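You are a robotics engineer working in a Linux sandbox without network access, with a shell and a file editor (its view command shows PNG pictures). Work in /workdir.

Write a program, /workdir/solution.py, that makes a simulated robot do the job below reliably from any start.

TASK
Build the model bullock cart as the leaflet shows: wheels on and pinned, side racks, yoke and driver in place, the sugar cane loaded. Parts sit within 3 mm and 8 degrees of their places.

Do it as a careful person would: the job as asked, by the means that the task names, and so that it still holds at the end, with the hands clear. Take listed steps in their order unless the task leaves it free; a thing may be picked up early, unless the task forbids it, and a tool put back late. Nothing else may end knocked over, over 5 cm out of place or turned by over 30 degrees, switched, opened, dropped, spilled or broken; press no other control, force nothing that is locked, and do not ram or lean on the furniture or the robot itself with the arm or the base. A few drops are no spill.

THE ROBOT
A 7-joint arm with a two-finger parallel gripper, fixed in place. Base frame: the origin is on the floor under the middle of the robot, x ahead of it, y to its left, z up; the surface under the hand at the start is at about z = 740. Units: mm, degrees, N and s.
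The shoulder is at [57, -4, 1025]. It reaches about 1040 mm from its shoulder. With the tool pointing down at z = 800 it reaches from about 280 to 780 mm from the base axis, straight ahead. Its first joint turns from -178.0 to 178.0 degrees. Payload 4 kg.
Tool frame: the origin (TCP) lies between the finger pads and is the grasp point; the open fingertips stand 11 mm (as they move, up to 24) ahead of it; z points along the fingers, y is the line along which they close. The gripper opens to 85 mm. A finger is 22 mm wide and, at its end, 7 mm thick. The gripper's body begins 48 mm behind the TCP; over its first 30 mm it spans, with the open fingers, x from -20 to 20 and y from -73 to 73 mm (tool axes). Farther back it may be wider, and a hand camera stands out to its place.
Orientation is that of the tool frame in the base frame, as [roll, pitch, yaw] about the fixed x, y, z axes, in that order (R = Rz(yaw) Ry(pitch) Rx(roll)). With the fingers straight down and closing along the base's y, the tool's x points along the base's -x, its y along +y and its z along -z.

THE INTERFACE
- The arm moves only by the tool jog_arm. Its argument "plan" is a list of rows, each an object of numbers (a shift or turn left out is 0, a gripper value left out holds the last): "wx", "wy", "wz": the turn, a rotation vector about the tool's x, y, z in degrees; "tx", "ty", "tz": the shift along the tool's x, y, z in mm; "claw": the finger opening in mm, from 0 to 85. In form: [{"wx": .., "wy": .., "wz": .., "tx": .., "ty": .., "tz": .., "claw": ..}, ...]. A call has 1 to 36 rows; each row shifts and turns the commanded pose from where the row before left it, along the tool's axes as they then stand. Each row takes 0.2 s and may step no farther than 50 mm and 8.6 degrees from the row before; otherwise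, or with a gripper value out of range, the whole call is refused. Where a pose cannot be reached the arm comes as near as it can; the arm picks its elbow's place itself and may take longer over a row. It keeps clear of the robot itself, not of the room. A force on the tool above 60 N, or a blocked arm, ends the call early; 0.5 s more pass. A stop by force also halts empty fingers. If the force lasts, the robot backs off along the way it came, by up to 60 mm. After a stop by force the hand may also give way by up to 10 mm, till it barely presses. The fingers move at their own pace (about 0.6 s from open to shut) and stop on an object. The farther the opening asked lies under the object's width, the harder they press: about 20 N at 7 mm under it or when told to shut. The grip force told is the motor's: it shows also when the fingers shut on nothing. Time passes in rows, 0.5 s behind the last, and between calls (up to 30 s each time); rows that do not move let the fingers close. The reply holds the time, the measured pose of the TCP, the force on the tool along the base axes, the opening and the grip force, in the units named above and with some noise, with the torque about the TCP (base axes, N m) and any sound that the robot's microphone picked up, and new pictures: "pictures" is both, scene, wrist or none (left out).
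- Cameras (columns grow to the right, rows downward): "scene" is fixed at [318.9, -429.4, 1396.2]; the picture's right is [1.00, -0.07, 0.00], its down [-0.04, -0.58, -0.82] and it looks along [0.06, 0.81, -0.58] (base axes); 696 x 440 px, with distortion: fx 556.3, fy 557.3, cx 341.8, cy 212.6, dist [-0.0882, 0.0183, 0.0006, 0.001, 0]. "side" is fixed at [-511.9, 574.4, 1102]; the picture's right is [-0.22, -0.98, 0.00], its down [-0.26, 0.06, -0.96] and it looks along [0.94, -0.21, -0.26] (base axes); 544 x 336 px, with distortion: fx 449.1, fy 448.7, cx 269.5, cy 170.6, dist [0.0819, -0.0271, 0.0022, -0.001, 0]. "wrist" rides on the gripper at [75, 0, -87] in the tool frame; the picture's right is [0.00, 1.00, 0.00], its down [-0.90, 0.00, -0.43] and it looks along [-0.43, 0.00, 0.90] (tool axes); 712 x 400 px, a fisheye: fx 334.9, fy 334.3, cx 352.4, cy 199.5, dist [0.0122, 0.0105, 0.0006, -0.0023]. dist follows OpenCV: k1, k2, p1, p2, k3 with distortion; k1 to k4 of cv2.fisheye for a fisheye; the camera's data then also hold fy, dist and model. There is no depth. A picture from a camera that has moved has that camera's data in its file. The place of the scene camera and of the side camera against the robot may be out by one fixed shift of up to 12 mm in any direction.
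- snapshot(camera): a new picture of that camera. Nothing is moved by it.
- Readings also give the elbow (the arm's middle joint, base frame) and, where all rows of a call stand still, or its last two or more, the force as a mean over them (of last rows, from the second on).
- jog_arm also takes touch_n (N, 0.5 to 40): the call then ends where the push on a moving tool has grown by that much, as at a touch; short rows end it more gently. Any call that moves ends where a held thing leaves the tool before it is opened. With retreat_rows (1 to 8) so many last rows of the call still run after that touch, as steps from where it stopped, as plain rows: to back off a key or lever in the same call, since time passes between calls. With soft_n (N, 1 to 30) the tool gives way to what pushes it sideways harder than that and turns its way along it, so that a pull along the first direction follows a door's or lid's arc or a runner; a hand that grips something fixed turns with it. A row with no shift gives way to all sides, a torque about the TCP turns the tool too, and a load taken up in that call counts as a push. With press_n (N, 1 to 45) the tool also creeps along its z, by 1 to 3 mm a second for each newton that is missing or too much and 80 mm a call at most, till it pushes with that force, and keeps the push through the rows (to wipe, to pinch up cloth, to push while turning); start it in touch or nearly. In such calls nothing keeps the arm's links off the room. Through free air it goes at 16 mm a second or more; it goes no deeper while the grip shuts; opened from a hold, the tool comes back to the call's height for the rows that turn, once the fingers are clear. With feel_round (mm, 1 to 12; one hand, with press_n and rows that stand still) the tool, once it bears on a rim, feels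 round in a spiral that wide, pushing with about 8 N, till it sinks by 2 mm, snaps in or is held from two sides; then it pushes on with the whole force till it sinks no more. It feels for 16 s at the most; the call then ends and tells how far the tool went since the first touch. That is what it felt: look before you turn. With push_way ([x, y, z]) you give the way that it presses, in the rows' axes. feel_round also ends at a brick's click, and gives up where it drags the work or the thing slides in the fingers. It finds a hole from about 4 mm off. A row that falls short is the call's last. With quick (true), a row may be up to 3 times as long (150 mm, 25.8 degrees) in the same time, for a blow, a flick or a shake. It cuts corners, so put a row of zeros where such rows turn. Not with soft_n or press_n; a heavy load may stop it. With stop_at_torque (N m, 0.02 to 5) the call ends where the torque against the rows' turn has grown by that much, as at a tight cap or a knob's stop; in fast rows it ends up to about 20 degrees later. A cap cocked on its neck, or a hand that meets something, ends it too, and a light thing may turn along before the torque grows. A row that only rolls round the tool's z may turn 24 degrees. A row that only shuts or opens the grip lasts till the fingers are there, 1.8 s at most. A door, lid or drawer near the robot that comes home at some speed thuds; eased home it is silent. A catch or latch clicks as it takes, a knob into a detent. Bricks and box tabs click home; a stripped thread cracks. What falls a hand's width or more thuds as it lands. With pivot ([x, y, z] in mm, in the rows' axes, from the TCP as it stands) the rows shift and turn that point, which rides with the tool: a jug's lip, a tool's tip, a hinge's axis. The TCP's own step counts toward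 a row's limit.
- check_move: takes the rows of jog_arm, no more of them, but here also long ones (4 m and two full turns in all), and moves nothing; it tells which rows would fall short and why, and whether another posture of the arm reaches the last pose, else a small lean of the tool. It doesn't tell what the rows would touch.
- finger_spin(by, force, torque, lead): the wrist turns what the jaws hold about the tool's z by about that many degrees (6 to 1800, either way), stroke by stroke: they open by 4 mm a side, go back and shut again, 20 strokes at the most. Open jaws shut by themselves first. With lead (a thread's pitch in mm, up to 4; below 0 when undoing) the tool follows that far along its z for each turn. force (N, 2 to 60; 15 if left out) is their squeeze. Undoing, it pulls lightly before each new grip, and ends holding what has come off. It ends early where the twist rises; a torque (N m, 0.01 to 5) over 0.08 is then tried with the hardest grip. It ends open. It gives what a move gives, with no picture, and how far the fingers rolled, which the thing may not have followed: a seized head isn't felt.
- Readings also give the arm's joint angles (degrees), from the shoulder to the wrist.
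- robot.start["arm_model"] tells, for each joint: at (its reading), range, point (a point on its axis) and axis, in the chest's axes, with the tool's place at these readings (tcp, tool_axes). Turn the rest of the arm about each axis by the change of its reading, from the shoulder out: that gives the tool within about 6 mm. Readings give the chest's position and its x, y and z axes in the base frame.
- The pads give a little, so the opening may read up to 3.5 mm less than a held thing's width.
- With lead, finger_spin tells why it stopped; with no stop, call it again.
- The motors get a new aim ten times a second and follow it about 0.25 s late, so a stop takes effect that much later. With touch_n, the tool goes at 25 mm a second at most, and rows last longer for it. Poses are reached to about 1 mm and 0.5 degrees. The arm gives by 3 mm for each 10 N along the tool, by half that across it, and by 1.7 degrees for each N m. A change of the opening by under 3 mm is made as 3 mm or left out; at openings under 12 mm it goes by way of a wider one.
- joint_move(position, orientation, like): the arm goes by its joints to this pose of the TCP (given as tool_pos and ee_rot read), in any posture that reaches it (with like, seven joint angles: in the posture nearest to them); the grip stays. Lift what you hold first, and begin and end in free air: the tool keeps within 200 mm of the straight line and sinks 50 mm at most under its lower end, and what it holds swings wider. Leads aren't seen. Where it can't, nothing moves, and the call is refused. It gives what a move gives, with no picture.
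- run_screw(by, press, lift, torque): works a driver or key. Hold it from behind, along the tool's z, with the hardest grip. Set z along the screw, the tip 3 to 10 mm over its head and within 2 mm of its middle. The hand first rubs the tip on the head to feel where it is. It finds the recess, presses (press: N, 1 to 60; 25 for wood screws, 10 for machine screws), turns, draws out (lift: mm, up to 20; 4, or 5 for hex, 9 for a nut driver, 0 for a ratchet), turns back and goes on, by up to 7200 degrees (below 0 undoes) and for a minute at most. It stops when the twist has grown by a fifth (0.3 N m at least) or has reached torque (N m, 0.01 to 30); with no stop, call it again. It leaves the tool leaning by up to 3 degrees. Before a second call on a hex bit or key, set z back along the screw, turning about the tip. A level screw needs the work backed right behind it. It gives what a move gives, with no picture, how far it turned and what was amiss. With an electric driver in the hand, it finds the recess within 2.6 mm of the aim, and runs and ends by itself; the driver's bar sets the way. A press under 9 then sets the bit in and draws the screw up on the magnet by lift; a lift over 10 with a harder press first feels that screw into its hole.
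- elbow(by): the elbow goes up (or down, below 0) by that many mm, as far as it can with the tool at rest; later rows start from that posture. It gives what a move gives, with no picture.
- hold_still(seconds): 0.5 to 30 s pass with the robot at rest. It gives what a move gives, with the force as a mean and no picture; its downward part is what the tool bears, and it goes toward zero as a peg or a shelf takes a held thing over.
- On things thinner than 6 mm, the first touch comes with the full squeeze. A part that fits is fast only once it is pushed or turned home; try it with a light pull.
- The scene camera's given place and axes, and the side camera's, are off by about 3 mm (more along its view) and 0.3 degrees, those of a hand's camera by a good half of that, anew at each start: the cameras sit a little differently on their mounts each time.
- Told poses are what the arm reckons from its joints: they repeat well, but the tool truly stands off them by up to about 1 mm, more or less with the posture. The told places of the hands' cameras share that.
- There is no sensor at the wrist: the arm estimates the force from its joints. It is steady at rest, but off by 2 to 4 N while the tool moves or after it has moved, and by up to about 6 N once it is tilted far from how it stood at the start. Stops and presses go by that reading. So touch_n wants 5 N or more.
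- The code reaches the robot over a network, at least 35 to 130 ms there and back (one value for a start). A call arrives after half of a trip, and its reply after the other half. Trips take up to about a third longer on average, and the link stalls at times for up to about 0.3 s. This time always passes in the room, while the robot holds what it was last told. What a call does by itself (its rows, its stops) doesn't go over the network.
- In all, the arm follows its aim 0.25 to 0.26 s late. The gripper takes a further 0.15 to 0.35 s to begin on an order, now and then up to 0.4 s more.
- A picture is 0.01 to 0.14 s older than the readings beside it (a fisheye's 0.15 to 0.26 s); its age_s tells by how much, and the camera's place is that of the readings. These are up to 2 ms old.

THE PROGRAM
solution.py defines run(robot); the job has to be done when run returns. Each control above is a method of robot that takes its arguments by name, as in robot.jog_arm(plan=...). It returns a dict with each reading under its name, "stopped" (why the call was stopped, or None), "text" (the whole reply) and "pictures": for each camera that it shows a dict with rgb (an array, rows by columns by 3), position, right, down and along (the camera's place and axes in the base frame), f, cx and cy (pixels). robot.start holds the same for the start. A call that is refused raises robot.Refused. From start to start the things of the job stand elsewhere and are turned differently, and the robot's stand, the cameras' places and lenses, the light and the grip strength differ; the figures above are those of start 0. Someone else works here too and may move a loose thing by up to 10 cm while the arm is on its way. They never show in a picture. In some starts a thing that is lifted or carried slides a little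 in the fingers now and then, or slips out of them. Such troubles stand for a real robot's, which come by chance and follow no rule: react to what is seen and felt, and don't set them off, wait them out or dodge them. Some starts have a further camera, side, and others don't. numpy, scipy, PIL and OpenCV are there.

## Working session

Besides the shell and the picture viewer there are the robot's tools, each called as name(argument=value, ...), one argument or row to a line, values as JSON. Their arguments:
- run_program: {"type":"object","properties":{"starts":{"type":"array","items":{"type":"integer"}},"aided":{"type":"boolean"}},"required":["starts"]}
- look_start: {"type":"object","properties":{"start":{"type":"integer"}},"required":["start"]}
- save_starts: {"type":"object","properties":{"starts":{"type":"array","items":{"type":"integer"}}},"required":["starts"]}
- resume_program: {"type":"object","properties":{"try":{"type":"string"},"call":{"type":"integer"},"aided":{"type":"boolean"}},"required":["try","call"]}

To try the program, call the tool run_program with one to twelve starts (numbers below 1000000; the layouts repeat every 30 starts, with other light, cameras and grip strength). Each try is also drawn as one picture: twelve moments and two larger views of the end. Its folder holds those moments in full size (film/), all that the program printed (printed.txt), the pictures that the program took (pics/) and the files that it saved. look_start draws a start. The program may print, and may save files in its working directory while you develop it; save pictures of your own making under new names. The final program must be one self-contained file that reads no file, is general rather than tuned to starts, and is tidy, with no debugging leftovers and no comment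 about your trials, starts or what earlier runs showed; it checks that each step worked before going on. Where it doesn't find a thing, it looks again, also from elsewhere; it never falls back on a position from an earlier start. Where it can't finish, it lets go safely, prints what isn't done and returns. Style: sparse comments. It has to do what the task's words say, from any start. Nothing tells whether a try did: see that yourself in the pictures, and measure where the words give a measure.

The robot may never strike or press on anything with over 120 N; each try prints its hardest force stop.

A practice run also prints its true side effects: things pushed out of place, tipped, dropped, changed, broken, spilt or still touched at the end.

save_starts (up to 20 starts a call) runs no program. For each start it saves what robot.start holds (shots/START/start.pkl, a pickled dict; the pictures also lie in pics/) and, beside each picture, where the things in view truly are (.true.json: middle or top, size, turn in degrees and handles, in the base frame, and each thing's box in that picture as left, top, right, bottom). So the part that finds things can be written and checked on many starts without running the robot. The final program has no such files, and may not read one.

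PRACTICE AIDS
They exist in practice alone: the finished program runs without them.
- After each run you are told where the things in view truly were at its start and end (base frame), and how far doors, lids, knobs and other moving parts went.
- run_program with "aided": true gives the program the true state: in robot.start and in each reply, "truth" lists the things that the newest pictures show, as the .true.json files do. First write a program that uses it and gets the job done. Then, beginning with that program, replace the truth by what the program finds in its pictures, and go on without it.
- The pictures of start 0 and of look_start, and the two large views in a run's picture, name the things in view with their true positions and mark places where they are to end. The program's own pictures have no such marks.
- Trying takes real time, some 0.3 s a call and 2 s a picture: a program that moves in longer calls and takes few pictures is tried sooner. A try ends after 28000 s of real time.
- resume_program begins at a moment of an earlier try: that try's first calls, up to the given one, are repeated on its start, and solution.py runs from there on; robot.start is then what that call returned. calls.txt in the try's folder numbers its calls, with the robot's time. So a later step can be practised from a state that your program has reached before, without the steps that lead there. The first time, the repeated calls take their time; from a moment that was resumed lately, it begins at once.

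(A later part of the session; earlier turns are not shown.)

```bash
cd /workdir; ls; wc -l src/*; cat src/a_geometry.py src/b_models.py
```

```text
build.py
dev
pics
runs
shots
solution.py
src
start0
tab.py
  185 src/a_geometry.py
  265 src/b_models.py
  317 src/c_vision.py
  171 src/d_world.py
  266 src/e_plan.py
  577 src/f_task.py
 1781 total
"""Builds the model bullock cart: wheels, linch pins, side racks, yoke, driver, sugar cane.

Everything is found by fitting solid models to the wrist camera's pictures.
Poses are 4x4 matrices in the base frame; lengths are in mm, angles in degrees.
"""
from collections import namedtuple
from contextlib import suppress
from functools import cached_property, lru_cache
from itertools import product

import cv2
import numpy as np
from scipy.ndimage import gaussian_filter1d, median_filter
from scipy.spatial import ConvexHull
from scipy.spatial.transform import Rotation

TABLE = 740.0
X, Y, Z = np.eye(3)
inv = np.linalg.inv
norm = np.linalg.norm
rng = np.random.default_rng(0)


class Trouble(Exception):
    pass


# ---------------------------------------------------------------- geometry

def unit(v):
    return v / (norm(v, axis=-1, keepdims=True) + 1e-12)


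def motion(step):
    """Pose (or poses) from a shift and a rotation vector."""
    step = np.asarray(step, float)
    T = np.zeros(step.shape[:-1] + (4, 4))
    T[..., :3, :3] = Rotation.from_rotvec(step[..., 3:], degrees=True).as_matrix()
    T[..., :3, 3] = step[..., :3]
    T[..., 3, 3] = 1
    return T


def shift(x=0, y=0, z=0):
    return motion([x, y, z, 0, 0, 0])


def turn(axis, degrees):
    return motion([0, 0, 0, *(axis * degrees)])


def rotvec(T):
    return Rotation.from_matrix(T[..., :3, :3]).as_rotvec(degrees=True)


def carry(T, points):
    return points @ np.swapaxes(T[..., :3, :3], -1, -2) + T[..., None, :3, 3]


def nudge(T, step):
    """Shifts a pose and turns it about its own origin, along the base axes."""
    step = motion(step)
    result = step @ T
    result[..., :3, 3] = T[..., :3, 3] + step[..., :3, 3]
    return result


def moved(T, by):
    return shift(*by) @ T


def swing(a, b):
    """The shortest turn from one direction to another, as a step."""
    return np.r_[0, 0, 0, unit(np.cross(a, b)) * angle(a, b)]


def turned(A, B):
    return norm(rotvec(inv(A) @ B), axis=-1)


def frame(origin, z, x):
    z = unit(z)
    x = unit(x - z * (x @ z))
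    T = shift(*origin)
    T[:3, :3] = np.column_stack([x, np.cross(z, x), z])
    return T


def angle(a, b):
    return np.degrees(np.arccos(np.clip((unit(a) * unit(b)).sum(-1), -1, 1)))


def bearing(v):
    return np.degrees(np.arctan2(v[1], v[0]))


def wrap(degrees):
    return (degrees + 180) % 360 - 180


class Solid:
    """A convex piece of one colour."""

    def __init__(self, colour, corners):
        self.colour = COLOUR[colour]
        self.corners = np.array(corners, float)
        self.hull = ConvexHull(self.corners)
        self.planes = np.unique(self.hull.equations.round(5) + 0.0, axis=0)
        self.middle = (self.corners.min(0) + self.corners.max(0)) / 2
        self.radius = norm(self.corners - self.middle, axis=1).max()

    def distance(self, points):
        return (points @ self.planes[:, :3].T + self.planes[:, 3]).max(1)

    def pierce(self, origin, rays):
        slope = rays @ self.planes[:, :3].T
        reach = -(self.planes[:, :3] @ origin + self.planes[:, 3]) / np.where(slope == 0, 1e-12, slope)
        enter = np.where(slope < 0, reach, 0).max(1)
        leave = np.where(slope >= 0, reach, np.inf).min(1)
        return np.where(enter < leave, enter, np.inf)

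    def surface(self, spacing):
        """Rows of point, normal, colour."""
        a, b, c = self.corners[self.hull.simplices].transpose(1, 0, 2)
        area = norm(np.cross(b - a, c - a), axis=1) / 2
        count = int(area.sum() / spacing ** 2) + 1
        k = np.searchsorted(area.cumsum(), (np.arange(count) + 0.5) / count * area.sum())
        u, v = np.sqrt(rng.random((count, 1))), rng.random((count, 1))
        points = a[k] + u * (b[k] - a[k]) + u * v * (c[k] - b[k])
        return np.column_stack([points, self.hull.equations[k, :3], np.full(count, self.colour)])

    def edges(self, spacing):
        """Rows of point, direction, the normals on both sides, length, colour."""
        rows, normals = [], self.hull.equations[:, :3]
        for face, (corners, others) in enumerate(zip(self.hull.simplices, self.hull.neighbors)):
            for k, other in enumerate(others):
                if other > face and normals[face] @ normals[other] < 0.99999:
                    a, b = self.corners[np.delete(corners, k)]
                    count = max(1, round(norm(b - a) / spacing))
                    rest = [*unit(b - a), *normals[face], *normals[other], norm(b - a) / count, self.colour]
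                    rows += [[*(a + (b - a) * (i + 0.5) / count), *rest] for i in range(count)]
        return np.array(rows)


def span(size):
    return (-size, size) if np.isscalar(size) else size


def box(colour, xs, ys, zs):
    return Solid(colour, [(x, y, z) for x in span(xs) for y in span(ys) for z in span(zs)])


def lathe(colour, axis, at, profile):
    """Turned piece; the profile lists (place along the axis, radius)."""
    count = 4 * int(np.ceil(2 * np.sqrt(max(r for _, r in profile))))
    t = np.arange(count)[:, None] * 2 * np.pi / count
    ring = np.cos(t) * np.roll(axis, 1) + np.sin(t) * np.roll(axis, 2)
    return Solid(colour, np.vstack([np.add(at, axis * h) + ring * r for h, r in profile]))


def rod(colour, axis, at, ends, radius):
    return lathe(colour, axis, at, [(h, radius) for h in span(ends)])


def ball(colour, axis, at, length, radius):
    t = np.radians(np.arange(-75, 76, 25))
    return lathe(colour, axis, at, list(zip(length * np.sin(t), radius * np.cos(t))))


def cast(placed, origin, rays):
    """Depth and colour of what the rays meet first, given (solids, pose) pairs."""
    depth = np.full(len(rays), np.inf)
    colour = np.full(len(rays), COLOUR["table"])
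    for solids, pose in placed:
        start, local = (origin - pose[:3, 3]) @ pose[:3, :3], rays @ pose[:3, :3]
        for solid in solids:
            to = solid.middle - start
            k = np.nonzero(local @ to > np.sqrt(to @ to - solid.radius ** 2)
                           if norm(to) > solid.radius else np.ones(len(rays), bool))[0]
            hit = solid.pierce(start, local[k])
            nearer = hit < depth[k]
            depth[k[nearer]], colour[k[nearer]] = hit[nearer], solid.colour
    return depth, colour


# ---------------------------------------------------------------- models

# Ranges of hue, saturation and brightness (relative to the table's).
PALETTE = {
    "any": ((-180, 180), (0, 1), (0, 9)),
    "table": ((-180, 180), (0, .16), (.6, 1.15)),
    "white": ((-180, 180), (0, .2), (1.05, 9)),
    "dark": ((-180, 180), (0, 1), (0, .7)),
    "hole": ((-180, 180), (0, 1), (0, .9)),
    "red": ((-12, 12), (.4, 1), (.25, 9)),
    "skin": ((15, 36), (.3, .8), (.4, 9)),
    "wood": ((24, 35), (.33, .48), (.4, 9)),
    "orange": ((18, 56), (.28, 1), (.7, 9)),
    "brass": ((30, 80), (.52, 1), (.2, 9)),
    "glint": ((39, 70), (.22, 1), (.8, 9)),
    "yellow": ((40, 68), (.2, 1), (.5, 9)),
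    "green": ((105, 165), (.22, 1), (.2, 9)),
    "blue": ((-150, -120), (.35, 1), (.25, 9)),
    "purple": ((-65, -18), (.22, 1), (.2, 9)),
}
COLOUR = {name: k for k, name in enumerate(PALETTE)}
SIDES = (-1, 1)
AMPLE = 20.0
ORIGIN = (0, 0, 0)
UPRIGHT = np.eye(4)
OUTLOOKS = unit(np.array([p for p in np.ndindex(5, 5, 5) if 0 in p or 4 in p]) - 2.0)


class Bulk:
    def __init__(self, solids):
        self.solids = solids
        self.corners = np.vstack([s.corners for s in solids])
        self.size = norm(np.ptp(self.corners, axis=0))
        self.low, self.high = self.corners.min(0) - AMPLE, self.corners.max(0) + AMPLE

    def gap(self, points):
        points = points[((points > self.low) & (points < self.high)).all(1)]
        gap = AMPLE
        for solid in self.solids if len(points) else ():
            near = points[norm(points - solid.middle, axis=1) < solid.radius + gap]
            gap = min(gap, solid.distance(near).min(initial=AMPLE))
        return gap


class Shape(Bulk):
    def __init__(self, solids, spacing, key, rests=None):
        super().__init__(solids)
        self.key, self.rests = COLOUR[key], rests
        self.edges = np.vstack([s.edges(spacing / 2) for s in solids if s.colour != COLOUR["any"]])
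        skin = self.outside(np.vstack([s.surface(spacing / 2) for s in solids]))
        skin = skin[rng.permutation(len(skin))]
        self.cloud = np.vstack([skin[:len(skin) // 4, :3], self.outside(self.corners)])
        telling = skin[:, 6] != COLOUR["any"]
        self.dots = skin[telling if rests else telling & (skin[:, 5] > 0.3)][:1200]

    @cached_property
    def exposed(self):
        """For each outlook, which dots the thing itself leaves in sight."""
        sights = [(eye, self.dots[:, :3] - eye) for eye in OUTLOOKS * 300]
        return np.array([cast([(self.solids, UPRIGHT)], eye, unit(to))[0] > norm(to, axis=1) - 4 for eye, to in sights])

    def outside(self, rows):
        return rows[np.all([s.distance(rows[:, :3]) > -0.02 for s in self.solids], axis=0)]


def cart_shape():
    """Origin on the table under the axle's middle; the bullocks stand towards -y."""
    solids = [box("green", 87.9, (-245.2, 64.9), (9.9, 11.4)), box("any", 87.9, (-245.2, 64.9), (0, 9.9)),
              box("yellow", 37, (-90, 60.1), (64.2, 78)),
              box("red", 41, 9.5, (12, 64.3)), box("red", 5.9, (-210.4, -90), (64.4, 73.7)),
              box("red", 3.6, (-201.9, -195), (73.5, 91.3)), rod("hole", Z, (0, -74.1, 77.9), 0.15, 5.6),
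              lathe("dark", X, (0, 0, 56), [(-84.7, 4), (-82.7, 5.85), (82.7, 5.85), (84.7, 4)])]
    for s in SIDES:
        solids += [rod("hole", Z, (28 * s, 40 * t, 77.9), 0.15, 3.6) for t in SIDES]
        solids += [box("any", (37 * s - 19, 37 * s + 19), (-190, -98), (12, 80)),
                   box("any", (37 * s - 16, 37 * s + 16), (-240, -208), (45, 92)),
                   box("any", (37 * s - 12, 37 * s + 12), (-208, -190), (45, 72))]
    return Shape(solids, 5, "green")


def leaflet_shape():
    """Origin at the middle of its foot; it leans back towards +y and is known by the green in its pictures."""
    lower_edges = [[(-194, 184), (-173, 171), (-126, 194)], [(-114, 182), (-95, 171), (-66, 186)],
                   [(-35, 182), (-16, 171), (15, 186)], [(134, 172), (166, 153), (195, 166)],
                   [(-110, 45), (-92, 32), (-46, 54)], [(-31, 56), (2, 35), (74, 69)],
                   [(88, 38), (196, 38)], [(88, 88), (168, 88)]]
    lean = turn(X, -27)
    solids = [Solid("green", carry(lean, np.array([(x, y, z + up) for x, z in ends for y in (-0.5, 0) for up in (0, 10)])))
              for line in lower_edges for ends in zip(line, line[1:])]
    solids += [Solid("any", carry(lean, box("any", 212, (0, 4), (0, 299)).corners)), box("any", 150, (10, 140), (0, 12))]
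    return Shape(solids, 8, "green")


def wheel_shape():
    solids = [rod("dark", Z, ORIGIN, 6, 42)]
    for s in SIDES:
        solids += [rod("red", Z, (0, 0, 6 * s), 0.1, 40.8), rod("any", Z, (0, 0, 6 * s), 0.2, 33),
                   lathe("red", Z, ORIGIN, [(0, 13.7), (12 * s, 10.5)]), rod("hole", Z, (0, 0, 12 * s), 0.1, 6.6)]
    return Shape(solids, 3, "red", [UPRIGHT, turn(Y, 90)])


def pin_shape():
    solids = [lathe("brass", Z, ORIGIN, [(0, 5.9), (12, 5.9), (14, 4.4)]), rod("brass", Z, ORIGIN, (-13.7, 0), 2.2)]
    return Shape(solids, 1.5, "brass", [UPRIGHT, turn(Y, 90), turn(Y, 180)])


def rack_shape():
    solids = [box("blue", 4, 51.7, (-12.8, -5.6)), box("blue", 4, 51.7, (12.5, 23.1)), box("any", 2.3, 48, (-6, 13))]
    solids += [rod("any", Z, (0, 40 * s, 0), (-23, -13), 3) for s in SIDES]
    return Shape(solids, 2.5, "blue", [UPRIGHT, UPRIGHT, turn(Y, 90), turn(Y, 180)])


def yoke_shape():
    solids = [box("orange", 12.9, 9, 6.5)]
    for s in SIDES:
        solids += [rod("orange", X, ORIGIN, (13 * s, 50.4 * s), 6.6), rod("green", X, (47.9 * s, 0, 0), 2, 6.6),
                   lathe("orange", X, ORIGIN, [(51.5 * s, 4), (56 * s, 6.6), (60 * s, 4.5)]),
                   box("hole", 4.5, 4.5, (6.4 * s, 6.6 * s))]
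    return Shape(solids, 2.5, "orange", [UPRIGHT, turn(X, 90)])


def doll_shape():
    """It faces its -y."""
    at = (0, 0, -29.5)
    solids = [rod("white", Z, at, (0, 10), 5), lathe("white", Z, at, [(10, 10), (11.5, 11.5), (35, 11.5), (40, 5)]),
              rod("yellow", Z, at, (26.5, 28.5), 11.7), ball("skin", Z, (0, 0, 18.5), 9, 9),
              lathe("red", Z, at, [(52, 9.4), (57.5, 8.7), (58.7, 4)])]
    return Shape(solids, 2, "red", [UPRIGHT, turn(Y, 90)])


def cane_shape():
    sticks = [(0, 0)] + [(10.8 * np.cos(t), 10.8 * np.sin(t)) for t in np.arange(6) * np.pi / 3]
    return Shape([rod("purple", Y, (x, 0, z), 62.8, 5.2) for x, z in sticks], 3.5, "purple", [UPRIGHT])


SHAPES = {"cart": cart_shape(), "board": Shape([box("wood", 120, 140, (0, 20))], 7, "wood"),
          "leaflet": leaflet_shape(), "wheel": wheel_shape(), "pin": pin_shape(), "rack": rack_shape(),
          "yoke": yoke_shape(), "driver": doll_shape(), "cane": cane_shape()}


def fingertip(opening):
    """How far the fingertips stand ahead of the TCP."""
    return np.sqrt(57.5 ** 2 - (opening / 2 - 5.7) ** 2) - 33


def slabs(colour, half_width, outline):
    return [Solid(colour, [(x, s * y, z) for x in span(half_width) for y, z in outline]) for s in SIDES]


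@lru_cache(maxsize=None)
def fingers(opening):
    """The fingers as the camera sees them, in the tool frame; the pads come first."""
    def disc(y, z):
        return [(y + 6.5 * np.cos(a), z + 6.5 * np.sin(a)) for a in np.arange(8) * np.pi / 4]

    h, t = opening / 2, fingertip(opening)
    crank = 0.58 - np.arcsin((h - 5.7) / 57.5)
    elbow = disc(30.6 + 31.7 * np.cos(crank), -85 + 31.7 * np.sin(crank))
    return (slabs("dark", (-10.6, 9.1), [(h + y, t - z) for y in (0, 3.05) for z in (0, 35.3)])
            + slabs("hole", (-10.6, 9.1), [(h + y, t - z) for y in (3.05, 8.35) for z in (0, 35.3)])
            + slabs("any", 9, [(h + 8, t - 7), (h + 13, t - 7), (h + 15, t - 14), (h + 15, t - 44), (h + 3, t - 44)])
            + slabs("any", 9, disc(h + 7, t - 46) + disc(h + 24.5, t - 53))
            + slabs("any", 15, disc(h + 7, t - 46) + disc(12.7, -79))
            + slabs("any", 15, disc(h + 24.5, t - 53) + elbow + disc(30.6, -85)) + [box("any", 38, 40, (-140, -63))])


@lru_cache(maxsize=None)
def hand(opening):
    """All of the gripper and the wrist that could touch something."""
    h, t = opening / 2, fingertip(opening)
    return Bulk(slabs("any", 11, [(h + y, t - z) for y in (0, 8) for z in (0, 41)]) + fingers(opening)[4:]
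                + [rod("any", Z, ORIGIN, (-360, -135), 48), box("any", (-57, -30), 25, (-116, -76)),
                   box("any", (38, 101), 25, (-116, -78)), box("any", (35, 82), 49, (-201, -134))])


class Body:
    def __init__(self, kind, pose, shape=None):
        self.kind, self.pose, self.shape = kind, pose, shape or SHAPES[kind]
        self.seat, self.doubted = None, False

    @property
    def at(self):
        return self.pose[:3, 3]


def grips_at(tip, approach, closing, width, cost):
    """Tool poses in the part's frame, with the camera on either side, that put the fingertips at `tip`."""
    approach = unit(np.array(approach, float))
    origin = np.subtract(tip, approach * fingertip(width))
    return [Grip(frame(origin, approach, s * np.cross(closing, approach)), width, cost) for s in SIDES]


def slant(down, aside, degrees):
    return np.cos(np.radians(degrees)) * down + np.sin(np.radians(degrees)) * aside


def corner_grips(corner, degrees, width, cost):
    """Slanted grips on a round part, with the pads' corner at (x, z) on the side away from the hand."""
    tip = np.array([corner[0], 0, corner[1]]) + 11 * slant(X, -Z, degrees)
    return grips_at(tip, slant(-Z, -X, degrees), Y, width, cost)


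def all_grips():
    grips = {"wheel": grips_at((28, 0, 0), -X, Z, 12, 0),
             "pin": grips_at((4, 0, 2), -Z, Y, 12, 0) + grips_at((0, 0, 3), -Z, Y, 12, 6),
             "driver": grips_at((0, 0, -8), -Z, Y, 23, 0), "rack": [], "yoke": [], "cane": [], "cart": []}
    for degrees in (20, 32, 45, 58):
        tip = 3.8 * Z + 11 * slant(-X, Z, degrees)
        grips["wheel"] += grips_at(tip, slant(-Z, -X, degrees), Y, 23, 40)
    for degrees, z in ((32, 6), (45, 6.5), (58, 9.5), (75, 15), (90, 18), (120, 18), (135, 14)):
        grips["pin"] += corner_grips((-4.6, z), degrees, 12, 40)
    for degrees, z in ((25, -6), (45, -2), (58, 1), (75, 3), (90, 5), (120, 6), (135, 4)):
        grips["driver"] += corner_grips((-10, z), degrees, 23, 30) + corner_grips((-4.5, z), degrees, 23, 70)
    for degrees in (0, 20, 45):
        for z in (2, 8):
            grips["rack"] += grips_at((0, 0, z + degrees / 10), slant(-Z, Y, degrees), X, 8, degrees / 2 + z)
        grips["cart"] += grips_at((0, -72, 67 + degrees / 6), slant(-Z, Y, degrees), X, 74, degrees / 2)
        grips["yoke"] += grips_at((0, 0, -4.3 + degrees / 6), slant(-Z, X, degrees), Y, 18, degrees / 2)
    for degrees, y in ((-16, 67), (-8, 62), (0, 59), (20, 59), (45, 59)):
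        grips["cane"] += grips_at((0, y, -9 + abs(degrees) / 8), slant(-Z, -Y, degrees), X, 33, abs(degrees) / 2 + y - 59)
    for degrees in (-45, 0, 45):
        grips["rack"] += grips_at((11 * abs(np.sin(np.radians(degrees))) - 2.8, 0, 5), slant(-X, Y, degrees), Z, 36, 40)
    for degrees in (0, 30, 60, 90, 120, 150):
        approach = slant(-Z, Y, degrees)
        grips["yoke"] += grips_at(28 * X + 2.5 * approach, approach, np.cross(approach, X), 13, 50)
    grips["cane"] += grips_at((0, 0, -9), -Z, X, 33, 5)
    return grips


Grip = namedtuple("Grip", "pose width cost")
GRIPS = all_grips()

# The turns under which a part looks the same.
SPINS = [turn(Z, a) for a in range(0, 360, 15)]
HALVES = [UPRIGHT, turn(Z, 180)]
TURNS = {"wheel": [flip @ spin for flip in (UPRIGHT, turn(X, 180)) for spin in SPINS], "pin": SPINS, "driver": SPINS,
         "rack": HALVES, "yoke": [flip @ half for flip in (UPRIGHT, turn(X, 180)) for half in HALVES],
         "cane": [turn(Y, a) @ half for a in range(0, 360, 60) for half in HALVES], "cart": [UPRIGHT]}
ROUND = ("wheel", "pin", "driver")
# How a part can be set down for a new grip.
LAYS = {"wheel": [turn(Y, 90), UPRIGHT], "pin": [UPRIGHT, turn(Y, 90)], "driver": [UPRIGHT, turn(Y, 90)],
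        "rack": [turn(X, 90), turn(Y, 90)], "yoke": [UPRIGHT, turn(X, 90)], "cane": [UPRIGHT]}


class Seat:
    """A part's place. It goes in along `way` with up to `push` N, engages `entry` mm before it is home,
    and may be let go any of the `drops` short of that."""

    def __init__(self, kind, pose, way, entry, push=6, drops=(0,)):
        self.kind, self.pose, self.way, self.entry, self.push, self.drops = kind, pose, way, entry, push, drops
        self.sideways = way[2] > -0.5

    def on(self, base):
        return Seat(self.kind, base @ self.pose, base[:3, :3] @ self.way, self.entry, self.push, self.drops)


SEATS = ([Seat("wheel", shift(54.3 * s, 0, 56) @ turn(Y, -90), -s * X, 42.4, 10) for s in SIDES]
         + [Seat("pin", shift(74.3 * s, 0, 62), -Z, 14, 7, (0, 4, 7)) for s in SIDES]
         + [Seat("rack", shift(28 * s, 0, 91), -Z, 10, 11) for s in SIDES]
         + [Seat("yoke", shift(0, -198.4, 80.2), -Z, 18, 12), Seat("driver", shift(0, -74.1, 97.5), -Z, 10, 10, (0, 4)),
            Seat("cane", shift(0, 7, 93), -Z, 36)])
# What stands on the table, in the order in which it is best told from the rest.
STOCK = ("cart", "board", "board", "leaflet", "cane", "rack", "rack", "wheel", "wheel", "yoke", "driver", "pin", "pin")
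```

```bash
cd /workdir; cat src/c_vision.py src/d_world.py
```

```text
# ---------------------------------------------------------------- vision

def colour_table():
    """How well each cell of the colour cube, in units of the table's grey, suits each colour."""
    def within(value, low, high, soft):
        return np.clip(1 + np.minimum(value - low, high - value) / soft, 0, 1)

    cube = np.stack(np.meshgrid(*[(np.arange(64) + 0.5) / 32] * 3, indexing="ij"), -1).astype(np.float32)
    hue, sat, value = cv2.cvtColor(cube.reshape(64, -1, 3), cv2.COLOR_RGB2HSV).reshape(-1, 3).T
    columns = [within(wrap(hue - np.mean(h)) + np.mean(h), *h, 6) * within(sat, *s, 0.08) * within(value, *v, 0.15)
               for h, s, v in PALETTE.values()]
    columns[COLOUR["brass"]] = np.maximum(columns[COLOUR["brass"]], columns[COLOUR["glint"]])
    return np.stack(columns, 1).astype(np.float32)


SUITS = colour_table()
COARSE = 3


def sample(image, uv):
    uv = uv.astype(np.float32)
    return cv2.remap(image, uv[..., 0], uv[..., 1], cv2.INTER_CUBIC, borderMode=cv2.BORDER_REPLICATE)


class Camera:
    """What is learnt about the wrist camera: its seat on the tool and its colour cast."""

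    def __init__(self):
        self.mount, self.tints = None, []


class View:
    def __init__(self, camera, picture, tool, opening):
        self.camera, self.tool, self.opening = camera, tool, opening
        if camera.mount is None:
            camera.mount = inv(tool) @ frame(picture["position"], np.array(picture["along"]), np.array(picture["right"]))
        self.focal = np.array([picture["f"], picture["fy"]], np.float32)
        self.centre = np.array([picture["cx"], picture["cy"]], np.float32)
        self.dist = [float(k) for k in picture["dist"]]
        self.rgb = picture["rgb"].astype(np.float32)
        self.size = np.array(self.rgb.shape[1::-1])
        u, v = np.meshgrid(*[np.arange(COARSE // 2, n + COARSE // 2, COARSE) for n in self.size])
        self.grid = np.stack([u, v], -1)
        self.free = np.isinf(self.render([])[0]) & (self.rgb.max(2) > 3)
        self.cells = self.balance()

    @property
    def pose(self):
        return self.tool @ self.camera.mount

    def balance(self):
        """Each pixel's cell in the colour cube."""
        value = self.rgb.mean(2) + 1
        tints = self.rgb / value[..., None]
        tint = np.median(self.camera.tints, axis=0) if self.camera.tints else np.ones(3, np.float32)
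        for width in (0.3, 0.15, 0.1):
            grey = self.free & (np.ptp(tints / tint, axis=2) < width) & (value > 75)
            clean = grey & (self.rgb.max(2) < 250)
            if clean.mean() > 0.08:
                tint = np.median(tints[clean][::9], axis=0)
        if clean.mean() > 0.2:
            self.camera.tints.append(tint)
        usual = np.median(value[grey]) if grey.mean() > 0.03 else 160
        total, count = (cv2.blur(a.astype(np.float32), (121, 121)) for a in (value * grey, grey))
        scaled = np.minimum(self.rgb / tint, 255 / tint.max()) / ((total + 0.2 * usual) / (count + 0.2))[..., None]
        cell = (scaled / np.maximum(scaled.max(2, keepdims=True) / 1.99, 1) * 32).astype(np.int32)
        return cell[..., 0] * 4096 + cell[..., 1] * 64 + cell[..., 2]

    @cached_property
    def grain(self):
        """How much each pixel is like the broad warm surface round it, however that is exposed."""
        window = 2 * int(10000 / max(self.pose[2, 3] - TABLE, 120)) + 1
        contrast = abs(self.rgb - cv2.medianBlur(self.rgb.astype(np.uint8), window)).max(2)
        warm = SUITS[:, [COLOUR["orange"], COLOUR["glint"]]].max(1)[self.cells]
        return np.clip((45 - contrast) / 15, 0, 1) * warm

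    def stretch(self, theta):
        t, k = theta * theta, self.dist
        return 1 + t * (k[0] + t * (k[1] + t * (k[2] + t * k[3])))

    def pixels(self, local):
        r = np.hypot(local[..., 0], local[..., 1]) + 1e-6
        theta = np.minimum(np.arctan2(r, local[..., 2]), 1.5)
        return local[..., :2] * (theta * self.stretch(theta) / r)[..., None] * self.focal + self.centre

    def project(self, points):
        return self.pixels(carry(inv(self.pose), points))

    def rays(self, uv):
        m = (uv - self.centre) / self.focal
        r = theta = norm(m, axis=-1, keepdims=True) + 1e-9
        for _ in range(4):
            theta = r / self.stretch(theta)
        return np.concatenate([m * np.sin(theta) / r, np.cos(theta)], -1) @ self.pose[:3, :3].T

    def index(self, uv, margin=0):
        """Row and column of pixels, and which of them lie in the picture."""
        k = (uv + 0.5).astype(np.int32)
        u, v = np.clip(k[..., 0], margin, self.size[0] - 1 - margin), np.clip(k[..., 1], margin, self.size[1] - 1 - margin)
        return (v, u), (u == k[..., 0]) & (v == k[..., 1])

    def trace(self, bodies, uv):
        placed = [(b.shape.solids, b.pose) for b in bodies] + [(fingers(round(self.opening, 1)), self.tool)]
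        return cast(placed, self.pose[:3, 3], self.rays(uv))

    def render(self, bodies):
        maps = self.trace(bodies, self.grid.reshape(-1, 2))
        return [m.reshape(self.grid.shape[:2]).repeat(COARSE, 0).repeat(COARSE, 1)[:self.size[1], :self.size[0]]
                for m in maps]

    def explain(self, bodies):
        """Notes how far the known things are, and how well they account for each pixel."""
        depth, colour = self.render(bodies)
        self.depth = np.where((self.rgb.max(2) > 3) & (self.rgb.min(2) < 235), depth, 0).astype(np.float32)
        self.known = self.grain * (colour == COLOUR["wood"])
        for c in np.unique(colour):
            region = cv2.dilate((colour == c).astype(np.uint8), np.ones((7, 7), np.uint8)) > 0
            self.known[region] = np.maximum(self.known[region], SUITS[self.cells[region], c])

    def weigh(self, shape, poses, count):
        """Per pose: the share of the dots in sight, of those that suit their pixel, and of those that are news."""
        local = (inv(self.pose) @ poses).astype(np.float32)
        dots = shape.dots[:count].astype(np.float32)
        outlook = (np.einsum("ij,ijk->ik", -local[:, :3, 3], local[:, :3, :3]) @ OUTLOOKS.T).argmax(1)
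        points = carry(local, dots[:, :3])
        normals = dots[:, 3:6] @ np.swapaxes(local[:, :3, :3], 1, 2)
        distance = np.sqrt(np.einsum("ijk,ijk->ij", points, points))
        at, inside = self.index(self.pixels(points))
        seen = np.maximum(-np.einsum("ijk,ijk->ij", points, normals) / distance, 0)
        seen *= inside & (distance < self.depth[at] + 5) & shape.exposed[outlook, :count]
        suit = seen * SUITS[self.cells[at], dots[:, 6].astype(int)]
        return np.array([seen.mean(1), suit.mean(1), (suit * (1 - self.known[at])).mean(1)])

    def edges(self, body, others, reach):
        """Pairs points on the body's outline with the picture's edges, up to `reach` pixels away."""
        rows = body.shape.edges
        eye = carry(inv(body.pose), self.pose[None, :3, 3]) - rows[:, :3]
        rim = ((rows[:, 6:9] * eye).sum(1) > 0) != ((rows[:, 9:12] * eye).sum(1) > 0)
        rows, distance = rows[rim], norm(eye[rim], axis=1)
        uv, ahead, aside = (self.project(carry(body.pose, rows[:, :3] + 0.1 * step))
                            for step in (0, rows[:, 3:6], rows[:, 6:9] + rows[:, 9:12]))
        run = unit(ahead - uv)
        out = run[:, ::-1] * (1, -1)
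        out *= np.sign(((aside - uv) * out).sum(1, keepdims=True))
        colour = rows[:, 13].astype(int)
        keep = self.index(uv, 4)[1]
        depth, colours = (m.reshape(3, -1) for m in self.trace(others + [body], np.vstack(
            [uv - 0.7 * out, uv + 0.7 * out, uv + 2.5 * out])))
        keep &= (colours[0] == colour) & (colours[1] != colour) & (colours[2] != colour)
        keep &= (depth[0] > distance - 6) & (depth[2] > distance - 12)
        weight = rows[:, 12] * norm(ahead - uv, axis=1) * 10
        rows, uv, run, out, colour, weight = (a[keep] for a in (rows, uv, run, out, colour, weight))
        if not len(rows):
            return np.zeros((0, 9))

        steps = np.arange(-reach - 2, reach + 2.1, 0.5)
        line = uv[:, None] + steps[:, None] * out[:, None]
        profile = sum(sample(self.rgb, line + k * run[:, None]) for k in (-1, 0, 1)) / 3
        slope = norm(profile[:, 5:-3] - profile[:, 3:-5], axis=2)
        suit = SUITS[self.cells[self.index(line)[0]], colour[:, None]]
        appeal = np.sqrt(slope) * (0.15 + suit[:, :-8]) * (1.6 - suit[:, 8:])
        steps = steps[4:-4]
        best = (appeal / (1 + (steps / (reach + 1)) ** 2)).argmax(1)
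        near = np.abs(steps - steps[best, None]) < 1.6
        peak = (slope * near).max(1)
        mass = np.maximum(slope - 0.6 * peak[:, None], 0) * near + 1e-9
        found = uv + out * ((mass * steps).sum(1) / mass.sum(1))[:, None]
        return np.column_stack([rows[:, :3], found, out, weight, peak > 9])


def weigh(shape, poses, views, count):
    return sum(view.weigh(shape, poses, count) for view in views)


def merit(shape, poses, views, count):
    seen, suit, news = weigh(shape, poses, views, count)
    lowest = carry(poses, shape.dots[:count, :3])[..., 2].min(1) - TABLE
    if not shape.rests:
        lowest = 0
    return news - 0.7 * (seen - suit) - 0.03 * np.maximum(-lowest - 3, 0) - 0.0005 * np.maximum(lowest - 12, 0)


def climb(shape, pose, views, spread, rounds=12):
    """Random search for the pose that covers most of the thing's colours."""
    spread = np.array(spread, float)
    for k in range(rounds):
        steps = rng.normal(size=(70, 6)) * spread * (rng.random((70, 6)) < 0.7)
        steps[0] = 0
        merits = merit(shape, nudge(pose, steps), views, 200 if k < rounds - 3 else 500)
        pose = nudge(pose, steps[np.argsort(-merits)[:4]].T @ (0.55, 0.25, 0.12, 0.08))
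        spread *= 0.82
    return pose


def guesses(shape, view, near, radius, heading, count=1000):
    """Poses that put a point of the thing's key colour on a pixel of that colour; half are set square to `heading`."""
    news = cv2.blur(SUITS[view.cells, shape.key] * (1 - view.known) * (view.depth > 0), (3, 3))
    _, blobs = cv2.connectedComponents((news > 0.4).astype(np.uint8))
    v, u = np.nonzero(blobs)
    eye, rays = view.pose[:3, 3], view.rays(np.column_stack([u, v]))
    ground = eye + rays * (TABLE + 20 - eye[2]) / np.minimum(rays[:, 2:], -0.05)
    chance = np.bincount(blobs[v, u])[blobs[v, u]] ** -0.7 * news[v, u] ** 2
    chance = chance * (norm(ground[:, :2] - near[:2], axis=1) < radius + shape.size / 2 + 40)
    if not chance.any():
        return np.zeros((0, 4, 4))
    rays = rays[rng.choice(len(u), count, p=chance / chance.sum())]
    rests = np.array(shape.rests or [UPRIGHT])
    yaws = np.where(rng.random(count) < 0.5, rng.normal(heading, 10, count), rng.uniform(-180, 180, count))
    poses = nudge(rests[rng.integers(len(rests), size=count)], np.outer(yaws, [0] * 5 + [1]))
    marks = shape.dots[shape.dots[:, 6] == shape.key, :3]
    marks = carry(poses, marks[rng.integers(len(marks), size=(count, 1))])[:, 0]
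    support = rng.choice([0, 0, 0, 6, 12, 20, 27, 78], count) if shape.rests else 0
    poses[:, 2, 3] = TABLE + support - (poses[:, 2, :3] @ shape.corners.T).min(1)
    distance = (poses[:, 2, 3] + marks[:, 2] - eye[2]) / rays[:, 2]
    poses[:, :3, 3] = eye + rays * distance[:, None] - marks
    return poses[(distance > 0) & (norm(poses[:, :2, 3] - near[:2], axis=1) < radius)]


def spread_of(shape, scale=1.0):
    step = scale * min(2 + shape.size / 12, 20)
    return [step, step, step, 10 * scale, 10 * scale, 18 * scale] if shape.rests else [step, step, 0, 0, 0, 8 * scale]


def search(shape, views, near, radius, heading):
    """The likeliest poses of a thing, given what the views have been told is there already."""
    def ranked(poses):
        return poses[np.argsort(-merit(shape, poses, views, 100))[:300]]

    poses = np.vstack([guesses(shape, view, near, radius, heading) for view in views])
    if not len(poses):
        return []
    poses = ranked(poses)
    tries = np.repeat(poses[None], 9, 0)
    tries[1:] = nudge(tries[1:].reshape(-1, 4, 4),
                      rng.normal(size=(8 * len(poses), 6)) * spread_of(shape, 0.5)).reshape(8, -1, 4, 4)
    picks = merit(shape, tries.reshape(-1, 4, 4), views, 100).reshape(9, -1).argmax(0)
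    starts = []
    for pose in ranked(tries[picks, np.arange(len(poses))]):
        close = [p for p in starts if norm(p[:2, 3] - pose[:2, 3]) < shape.size / 2]
        alike = [p for p in close if not shape.rests or angle(p[2, :3], pose[2, :3]) < 30]
        if len(starts) < 8 and len(close) < 4 and len(alike) < 2:
            starts.append(pose)
    return [climb(shape, pose, views, spread_of(shape, 0.7)) for pose in starts]


def solve(misses, weights, spread, step, reach):
    """Robust least squares for a step that is expected within `spread` of zero."""
    spread = np.asarray(spread, float)
    for _ in range(4):
        miss = misses(step)
        slopes = np.column_stack([(misses(step + 0.01 * e) - miss) / 0.01 for e in np.eye(len(step))])
        scale = max(reach ** 2 / 20, 0.5, 1.5 * np.median(abs(miss)))
        w = weights / (1 + (miss / scale) ** 2) / scale ** 2 / 8
        step = step - np.linalg.solve(slopes.T @ (w[:, None] * slopes) + np.diag(spread ** -2),
                                      slopes.T @ (w * miss) + step * spread ** -2)
    return step


def misses_of(view, pairs, pose):
    return ((view.project(carry(pose, pairs[:, :3])) - pairs[:, 3:5]) * pairs[:, 5:7]).sum(1)


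def refine(body, views, others, spread, reaches=(6, 3, 2, 2), axes=None):
    """Fits the body's outline to the pictures; returns the share of the outline that meets an edge.

    The spread is told along and about `axes`. A seventh unknown is how much glare and blur widen the thing.
    """
    axes = shift(*body.at) if axes is None else axes
    anchor, step = inv(axes) @ body.pose, np.zeros(7)

    def misses(step):
        pose = axes @ motion(step[:6]) @ anchor
        return np.concatenate([misses_of(v, p, pose) for v, p in zip(views, pairs)]) + step[6]

    for reach in reaches:
        pairs = [view.edges(body, others, reach) for view in views]
        length, real = np.vstack(pairs)[:, 7:].T
        if length.sum() < 20:
            return 0.0
        step = solve(misses, length * real, [*spread, 0.25], step, reach)
        body.pose = axes @ motion(step[:6]) @ anchor
    return float((length * real * (abs(misses(step)) < 1)).sum() / length.sum())


def calibrate(camera, views):
    """Finds how the camera truly sits from where the finger pads appear."""
    def misses(step):
        camera.mount = told @ motion(step)
        return np.concatenate([misses_of(v, p, v.tool) for v, p in zip(views, pairs)])

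    told, step = camera.mount, np.zeros(6)
    pads = Shape(fingers(round(views[0].opening, 1))[:4], 2, "dark")
    for reach in (10, 8, 5, 3, 2):
        pairs = [view.edges(Body("pads", view.tool, pads), [], reach) for view in views]
        step = solve(misses, np.vstack(pairs)[:, 7:].prod(1) / len(views), [1.3, 1.3, 1.8, 0.2, 0.2, 0.2], step, reach)
        camera.mount = told @ motion(step)


def eye_marks(doll, view):
    """Round the doll's head at the height of its eyes, per degree of bearing: how dark a spot is there, and how well seen."""
    t = np.radians(np.arange(360))
    out = np.column_stack([np.cos(t), np.sin(t), 0 * t])
    rings = np.array([doll.at + doll.pose[:3, 2] * z + out * 8.85 for z in (19.5, 20.2, 20.9)])
    light = sample(view.rgb, view.project(rings))[..., 0].mean(0) + 1
    dark = np.clip(1 - light / median_filter(light, 55, mode="wrap"), 0, 1)
    facing = out @ unit((view.pose[:3, 3] - doll.at) * (1, 1, 0))
    return dark, np.clip((facing - 0.3) * 2, 0, 1)


def gaze(marks):
    """The bearing in which the doll looks, and how plainly both eyes were seen."""
    dark = sum(d * w for d, w in marks) / np.maximum(sum(w for _, w in marks), 0.7)
    dark = gaussian_filter1d(dark, 4, mode="wrap")
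    pair = np.sqrt(np.roll(dark, 22) * np.roll(dark, -22))
    return pair.argmax(), pair.max()


# ---------------------------------------------------------------- what is where

Fit = namedtuple("Fit", "pose seen suit news outline")


def levelled(pose):
    return shift(*pose[:2, 3], TABLE) @ turn(Z, bearing(pose[:3, 0]))


def squared(kind, pose):
    """The same pose, with a round part's x axis pointing up or else away from the robot."""
    if kind not in ROUND:
        return pose
    return frame(pose[:3, 3], pose[:3, 2], Z if 4 < angle(pose[:3, 2], Z) < 176 else pose[:3, 3] * (1, 1, 0))


def rested(kind, pose, within):
    """The pose with its most nearly upright axis set upright, if that takes only a small turn."""
    pose = squared(kind, pose)
    axis = pose[:3, np.argmax(abs(pose[2, :3]))]
    axis = axis * np.sign(axis[2])
    return nudge(pose, swing(axis, Z)) if angle(axis, Z) < within else pose


def stood_up(kind, pose):
    pose = max((pose @ t for t in TURNS.get(kind, [UPRIGHT])), key=lambda p: p[2, 2])
    middle = shift(*SHAPES[kind].dots[:, :3].mean(0))
    return nudge(pose @ middle, swing(pose[:3, 2] + 1e-6 * X, Z)) @ inv(middle)


def sound(fit):
    return fit.seen > 0.08 and fit.suit > 0.45 and fit.news > 0.18 and fit.outline > 0.45


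class World:
    def __init__(self):
        self.bodies = []

    def all(self, kind):
        return [b for b in self.bodies if b.kind == kind]

    def besides(self, *bodies):
        return [b for b in self.bodies if b not in bodies]

    @property
    def cart(self):
        return self.all("cart")[0]

    def missing(self):
        return [kind for k, kind in enumerate(STOCK) if STOCK[:k + 1].count(kind) > len(self.all(kind))]

    def put(self, body, pose):
        """What is on the cart goes with it."""
        for rider in self.bodies:
            if body.kind == "cart" and rider.seat:
                rider.pose = pose @ inv(body.pose) @ rider.pose
        body.pose = squared(body.kind, pose)

    def fit(self, kind, pose, views, others):
        """Refines a pose and judges it; the views must have been told of the others."""
        body = Body(kind, pose)
        if body.shape.rests:
            body.pose = rested(kind, pose, 25 if kind == "pin" else 10)
            lean = 1.5 if kind == "pin" and abs(body.pose[2, :3]).max() > 0.999 else 4
            outline = refine(body, views, others, [5, 5, 5, lean, lean, 10])
        else:
            body.pose = levelled(pose)
            outline = refine(body, views, others, [8, 8, 1, 0.07, 0.07, 4], (10, 6, 3, 2, 2))
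        seen, suit, news = weigh(body.shape, body.pose[None], views, 1200)[:, 0]
        return Fit(body.pose, seen, suit / (seen + 1e-9), news / (seen + 1e-9), outline)

    def rating(self, kind, fit, others):
        """Colour and outline speak for a pose; floating in the air or being upset speaks against it."""
        shape = SHAPES[kind]
        points = carry(fit.pose, shape.cloud)
        gap = points[:, 2].min() - TABLE
        for other in others:
            if gap > 3 and norm(other.at - fit.pose[:3, 3]) < other.shape.size + shape.size / 2:
                local = carry(inv(other.pose), points[points[:, 2] < fit.pose[2, 3] + 5])
                gap = min(gap, *(s.distance(local).min() for s in other.shape.solids))
        colour = (fit.news - 0.7 * (1 - fit.suit)) * min(fit.seen / 0.3, 1) + 0.1 * fit.seen
        upright = max((fit.pose @ t)[2, 2] for t in TURNS.get(kind, [UPRIGHT]))
        askew = turned(squared(kind, fit.pose), rested(kind, fit.pose, 90))
        return float(colour + fit.outline - 0.03 * max(gap - 3, 0) - 0.15 * (1 - upright) - 0.01 * min(askew, 10))

    def best(self, kind, poses, views, others, expected=None):
        def worth(fit):
            return self.rating(kind, fit, others) + (0 if expected is None else 0.3 - norm((fit.pose - expected)[:3, 3]) / 300)

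        merits = merit(SHAPES[kind], np.array(poses), views, 1200) if poses else []
        likely = [poses[k] for k in np.argsort(merits)[::-1][:5] if merits[k] > 0.4 * max(merits) - 0.05]
        if expected is not None:
            likely.append(expected)
        elif self.all("cart"):
            likely += [self.cart.pose @ s.pose for s in SEATS if s.kind == kind and all(b.seat is not s for b in others)]
        fits = [self.fit(kind, pose, views, others) for pose in likely]
        for fit in fits[:]:
            if kind in ("yoke", "rack", "pin") and turned(fit.pose, stood_up(kind, fit.pose)) > 4:
                fits.append(self.fit(kind, stood_up(kind, fit.pose), views, others))
        dbg(kind, [(f.pose[:3, 3].round(1).tolist(), round(angle(f.pose[:3, 2], Z)), *np.round(f[1:], 2).tolist(), round(self.rating(kind, f, others), 2)) for f in fits], level=2)
        fit = max(filter(sound, fits), default=None, key=worth)
        return fit if fit and worth(fit) > 0.95 else None

    def locate(self, body, views, radius=140):
        """Finds a known thing again at or near its place."""
        riders = [b for b in self.bodies if b.seat and body.kind == "cart"]
        others = self.besides(body)
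        for view in views:
            view.explain(others)
        shape = body.shape
        fit = None if shape.rests else self.fit(body.kind, body.pose, views, others)
        if not (fit and fit.suit > 0.45 and fit.outline > 0.6):
            if riders:
                others = self.besides(body, *riders)
                for view in views:
                    view.explain(others)
            poses = search(shape, views, body.at, radius, bearing(body.pose[:3, 0]))
            poses.append(climb(shape, body.pose, views, spread_of(shape, 0.6)))
            fit = self.best(body.kind, poses, views, others, body.pose)
        if fit:
            self.put(body, fit.pose)
        dbg_fit("locate", body, fit, views)
        return fit

    def astray(self, body, views):
        """Whether the pictures show the body's place without it; the views must have been told of all bodies."""
        seen, suit, _ = weigh(body.shape, body.pose[None], views, 400)[:, 0]
        if seen < 0.08 * len(views):
            return False
        if body.kind in ("cart", "board"):
            pairs = [view.edges(body, self.besides(body), 8) for view in views]
            close = np.concatenate([abs(misses_of(v, p, body.pose)) < 6 for v, p in zip(views, pairs)])
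            length, real = np.vstack(pairs)[:, 7:].T
            return (length * real * close).sum() < 0.45 * length.sum() - 30
        return suit < (0.15 if body.shape.size < 70 else 0.4) * seen

    def gone(self, bodies, views):
        for view in views:
            view.explain(self.bodies)
        return [body for body in bodies if self.astray(body, views)]

    def review(self, views, *skip):
        """Follows things that were moved, and forgets the parts that these views don't show any more."""
        for body in self.gone([b for b in self.besides(*skip) if not b.seat], views):
            if not self.locate(body, views) and body.shape.rests:
                dbg("lost", body.kind)
                self.bodies.remove(body)

    def discover(self, views):
        for kind in self.missing():
            for view in views:
                view.explain(self.bodies)
            near = self.cart.at if self.all("cart") else views[len(views) // 2].tool[:3, 3]
            for _ in range(3):
                poses = search(SHAPES[kind], views, near, 400 if kind == "leaflet" else 700, bearing(near) - 90)
                fit = self.best(kind, poses, views, self.bodies)
                if fit:
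                    self.bodies.append(Body(kind, squared(kind, fit.pose)))
                    dbg_fit("found", self.bodies[-1], fit, views)
                    break

    def error(self, part, seat):
        """A part's offset from a seat, in the cart's axes, and its angle to it."""
        pose = inv(self.cart.pose) @ part.pose
        if part.kind in ROUND:
            tilt = min(angle((pose @ t)[:3, 2], seat.pose[:3, 2]) for t in TURNS[part.kind][::24])
        else:
            tilt = turned(seat.pose, pose @ np.array(TURNS[part.kind])).min()
        return pose[:3, 3] - seat.pose[:3, 3], tilt
```

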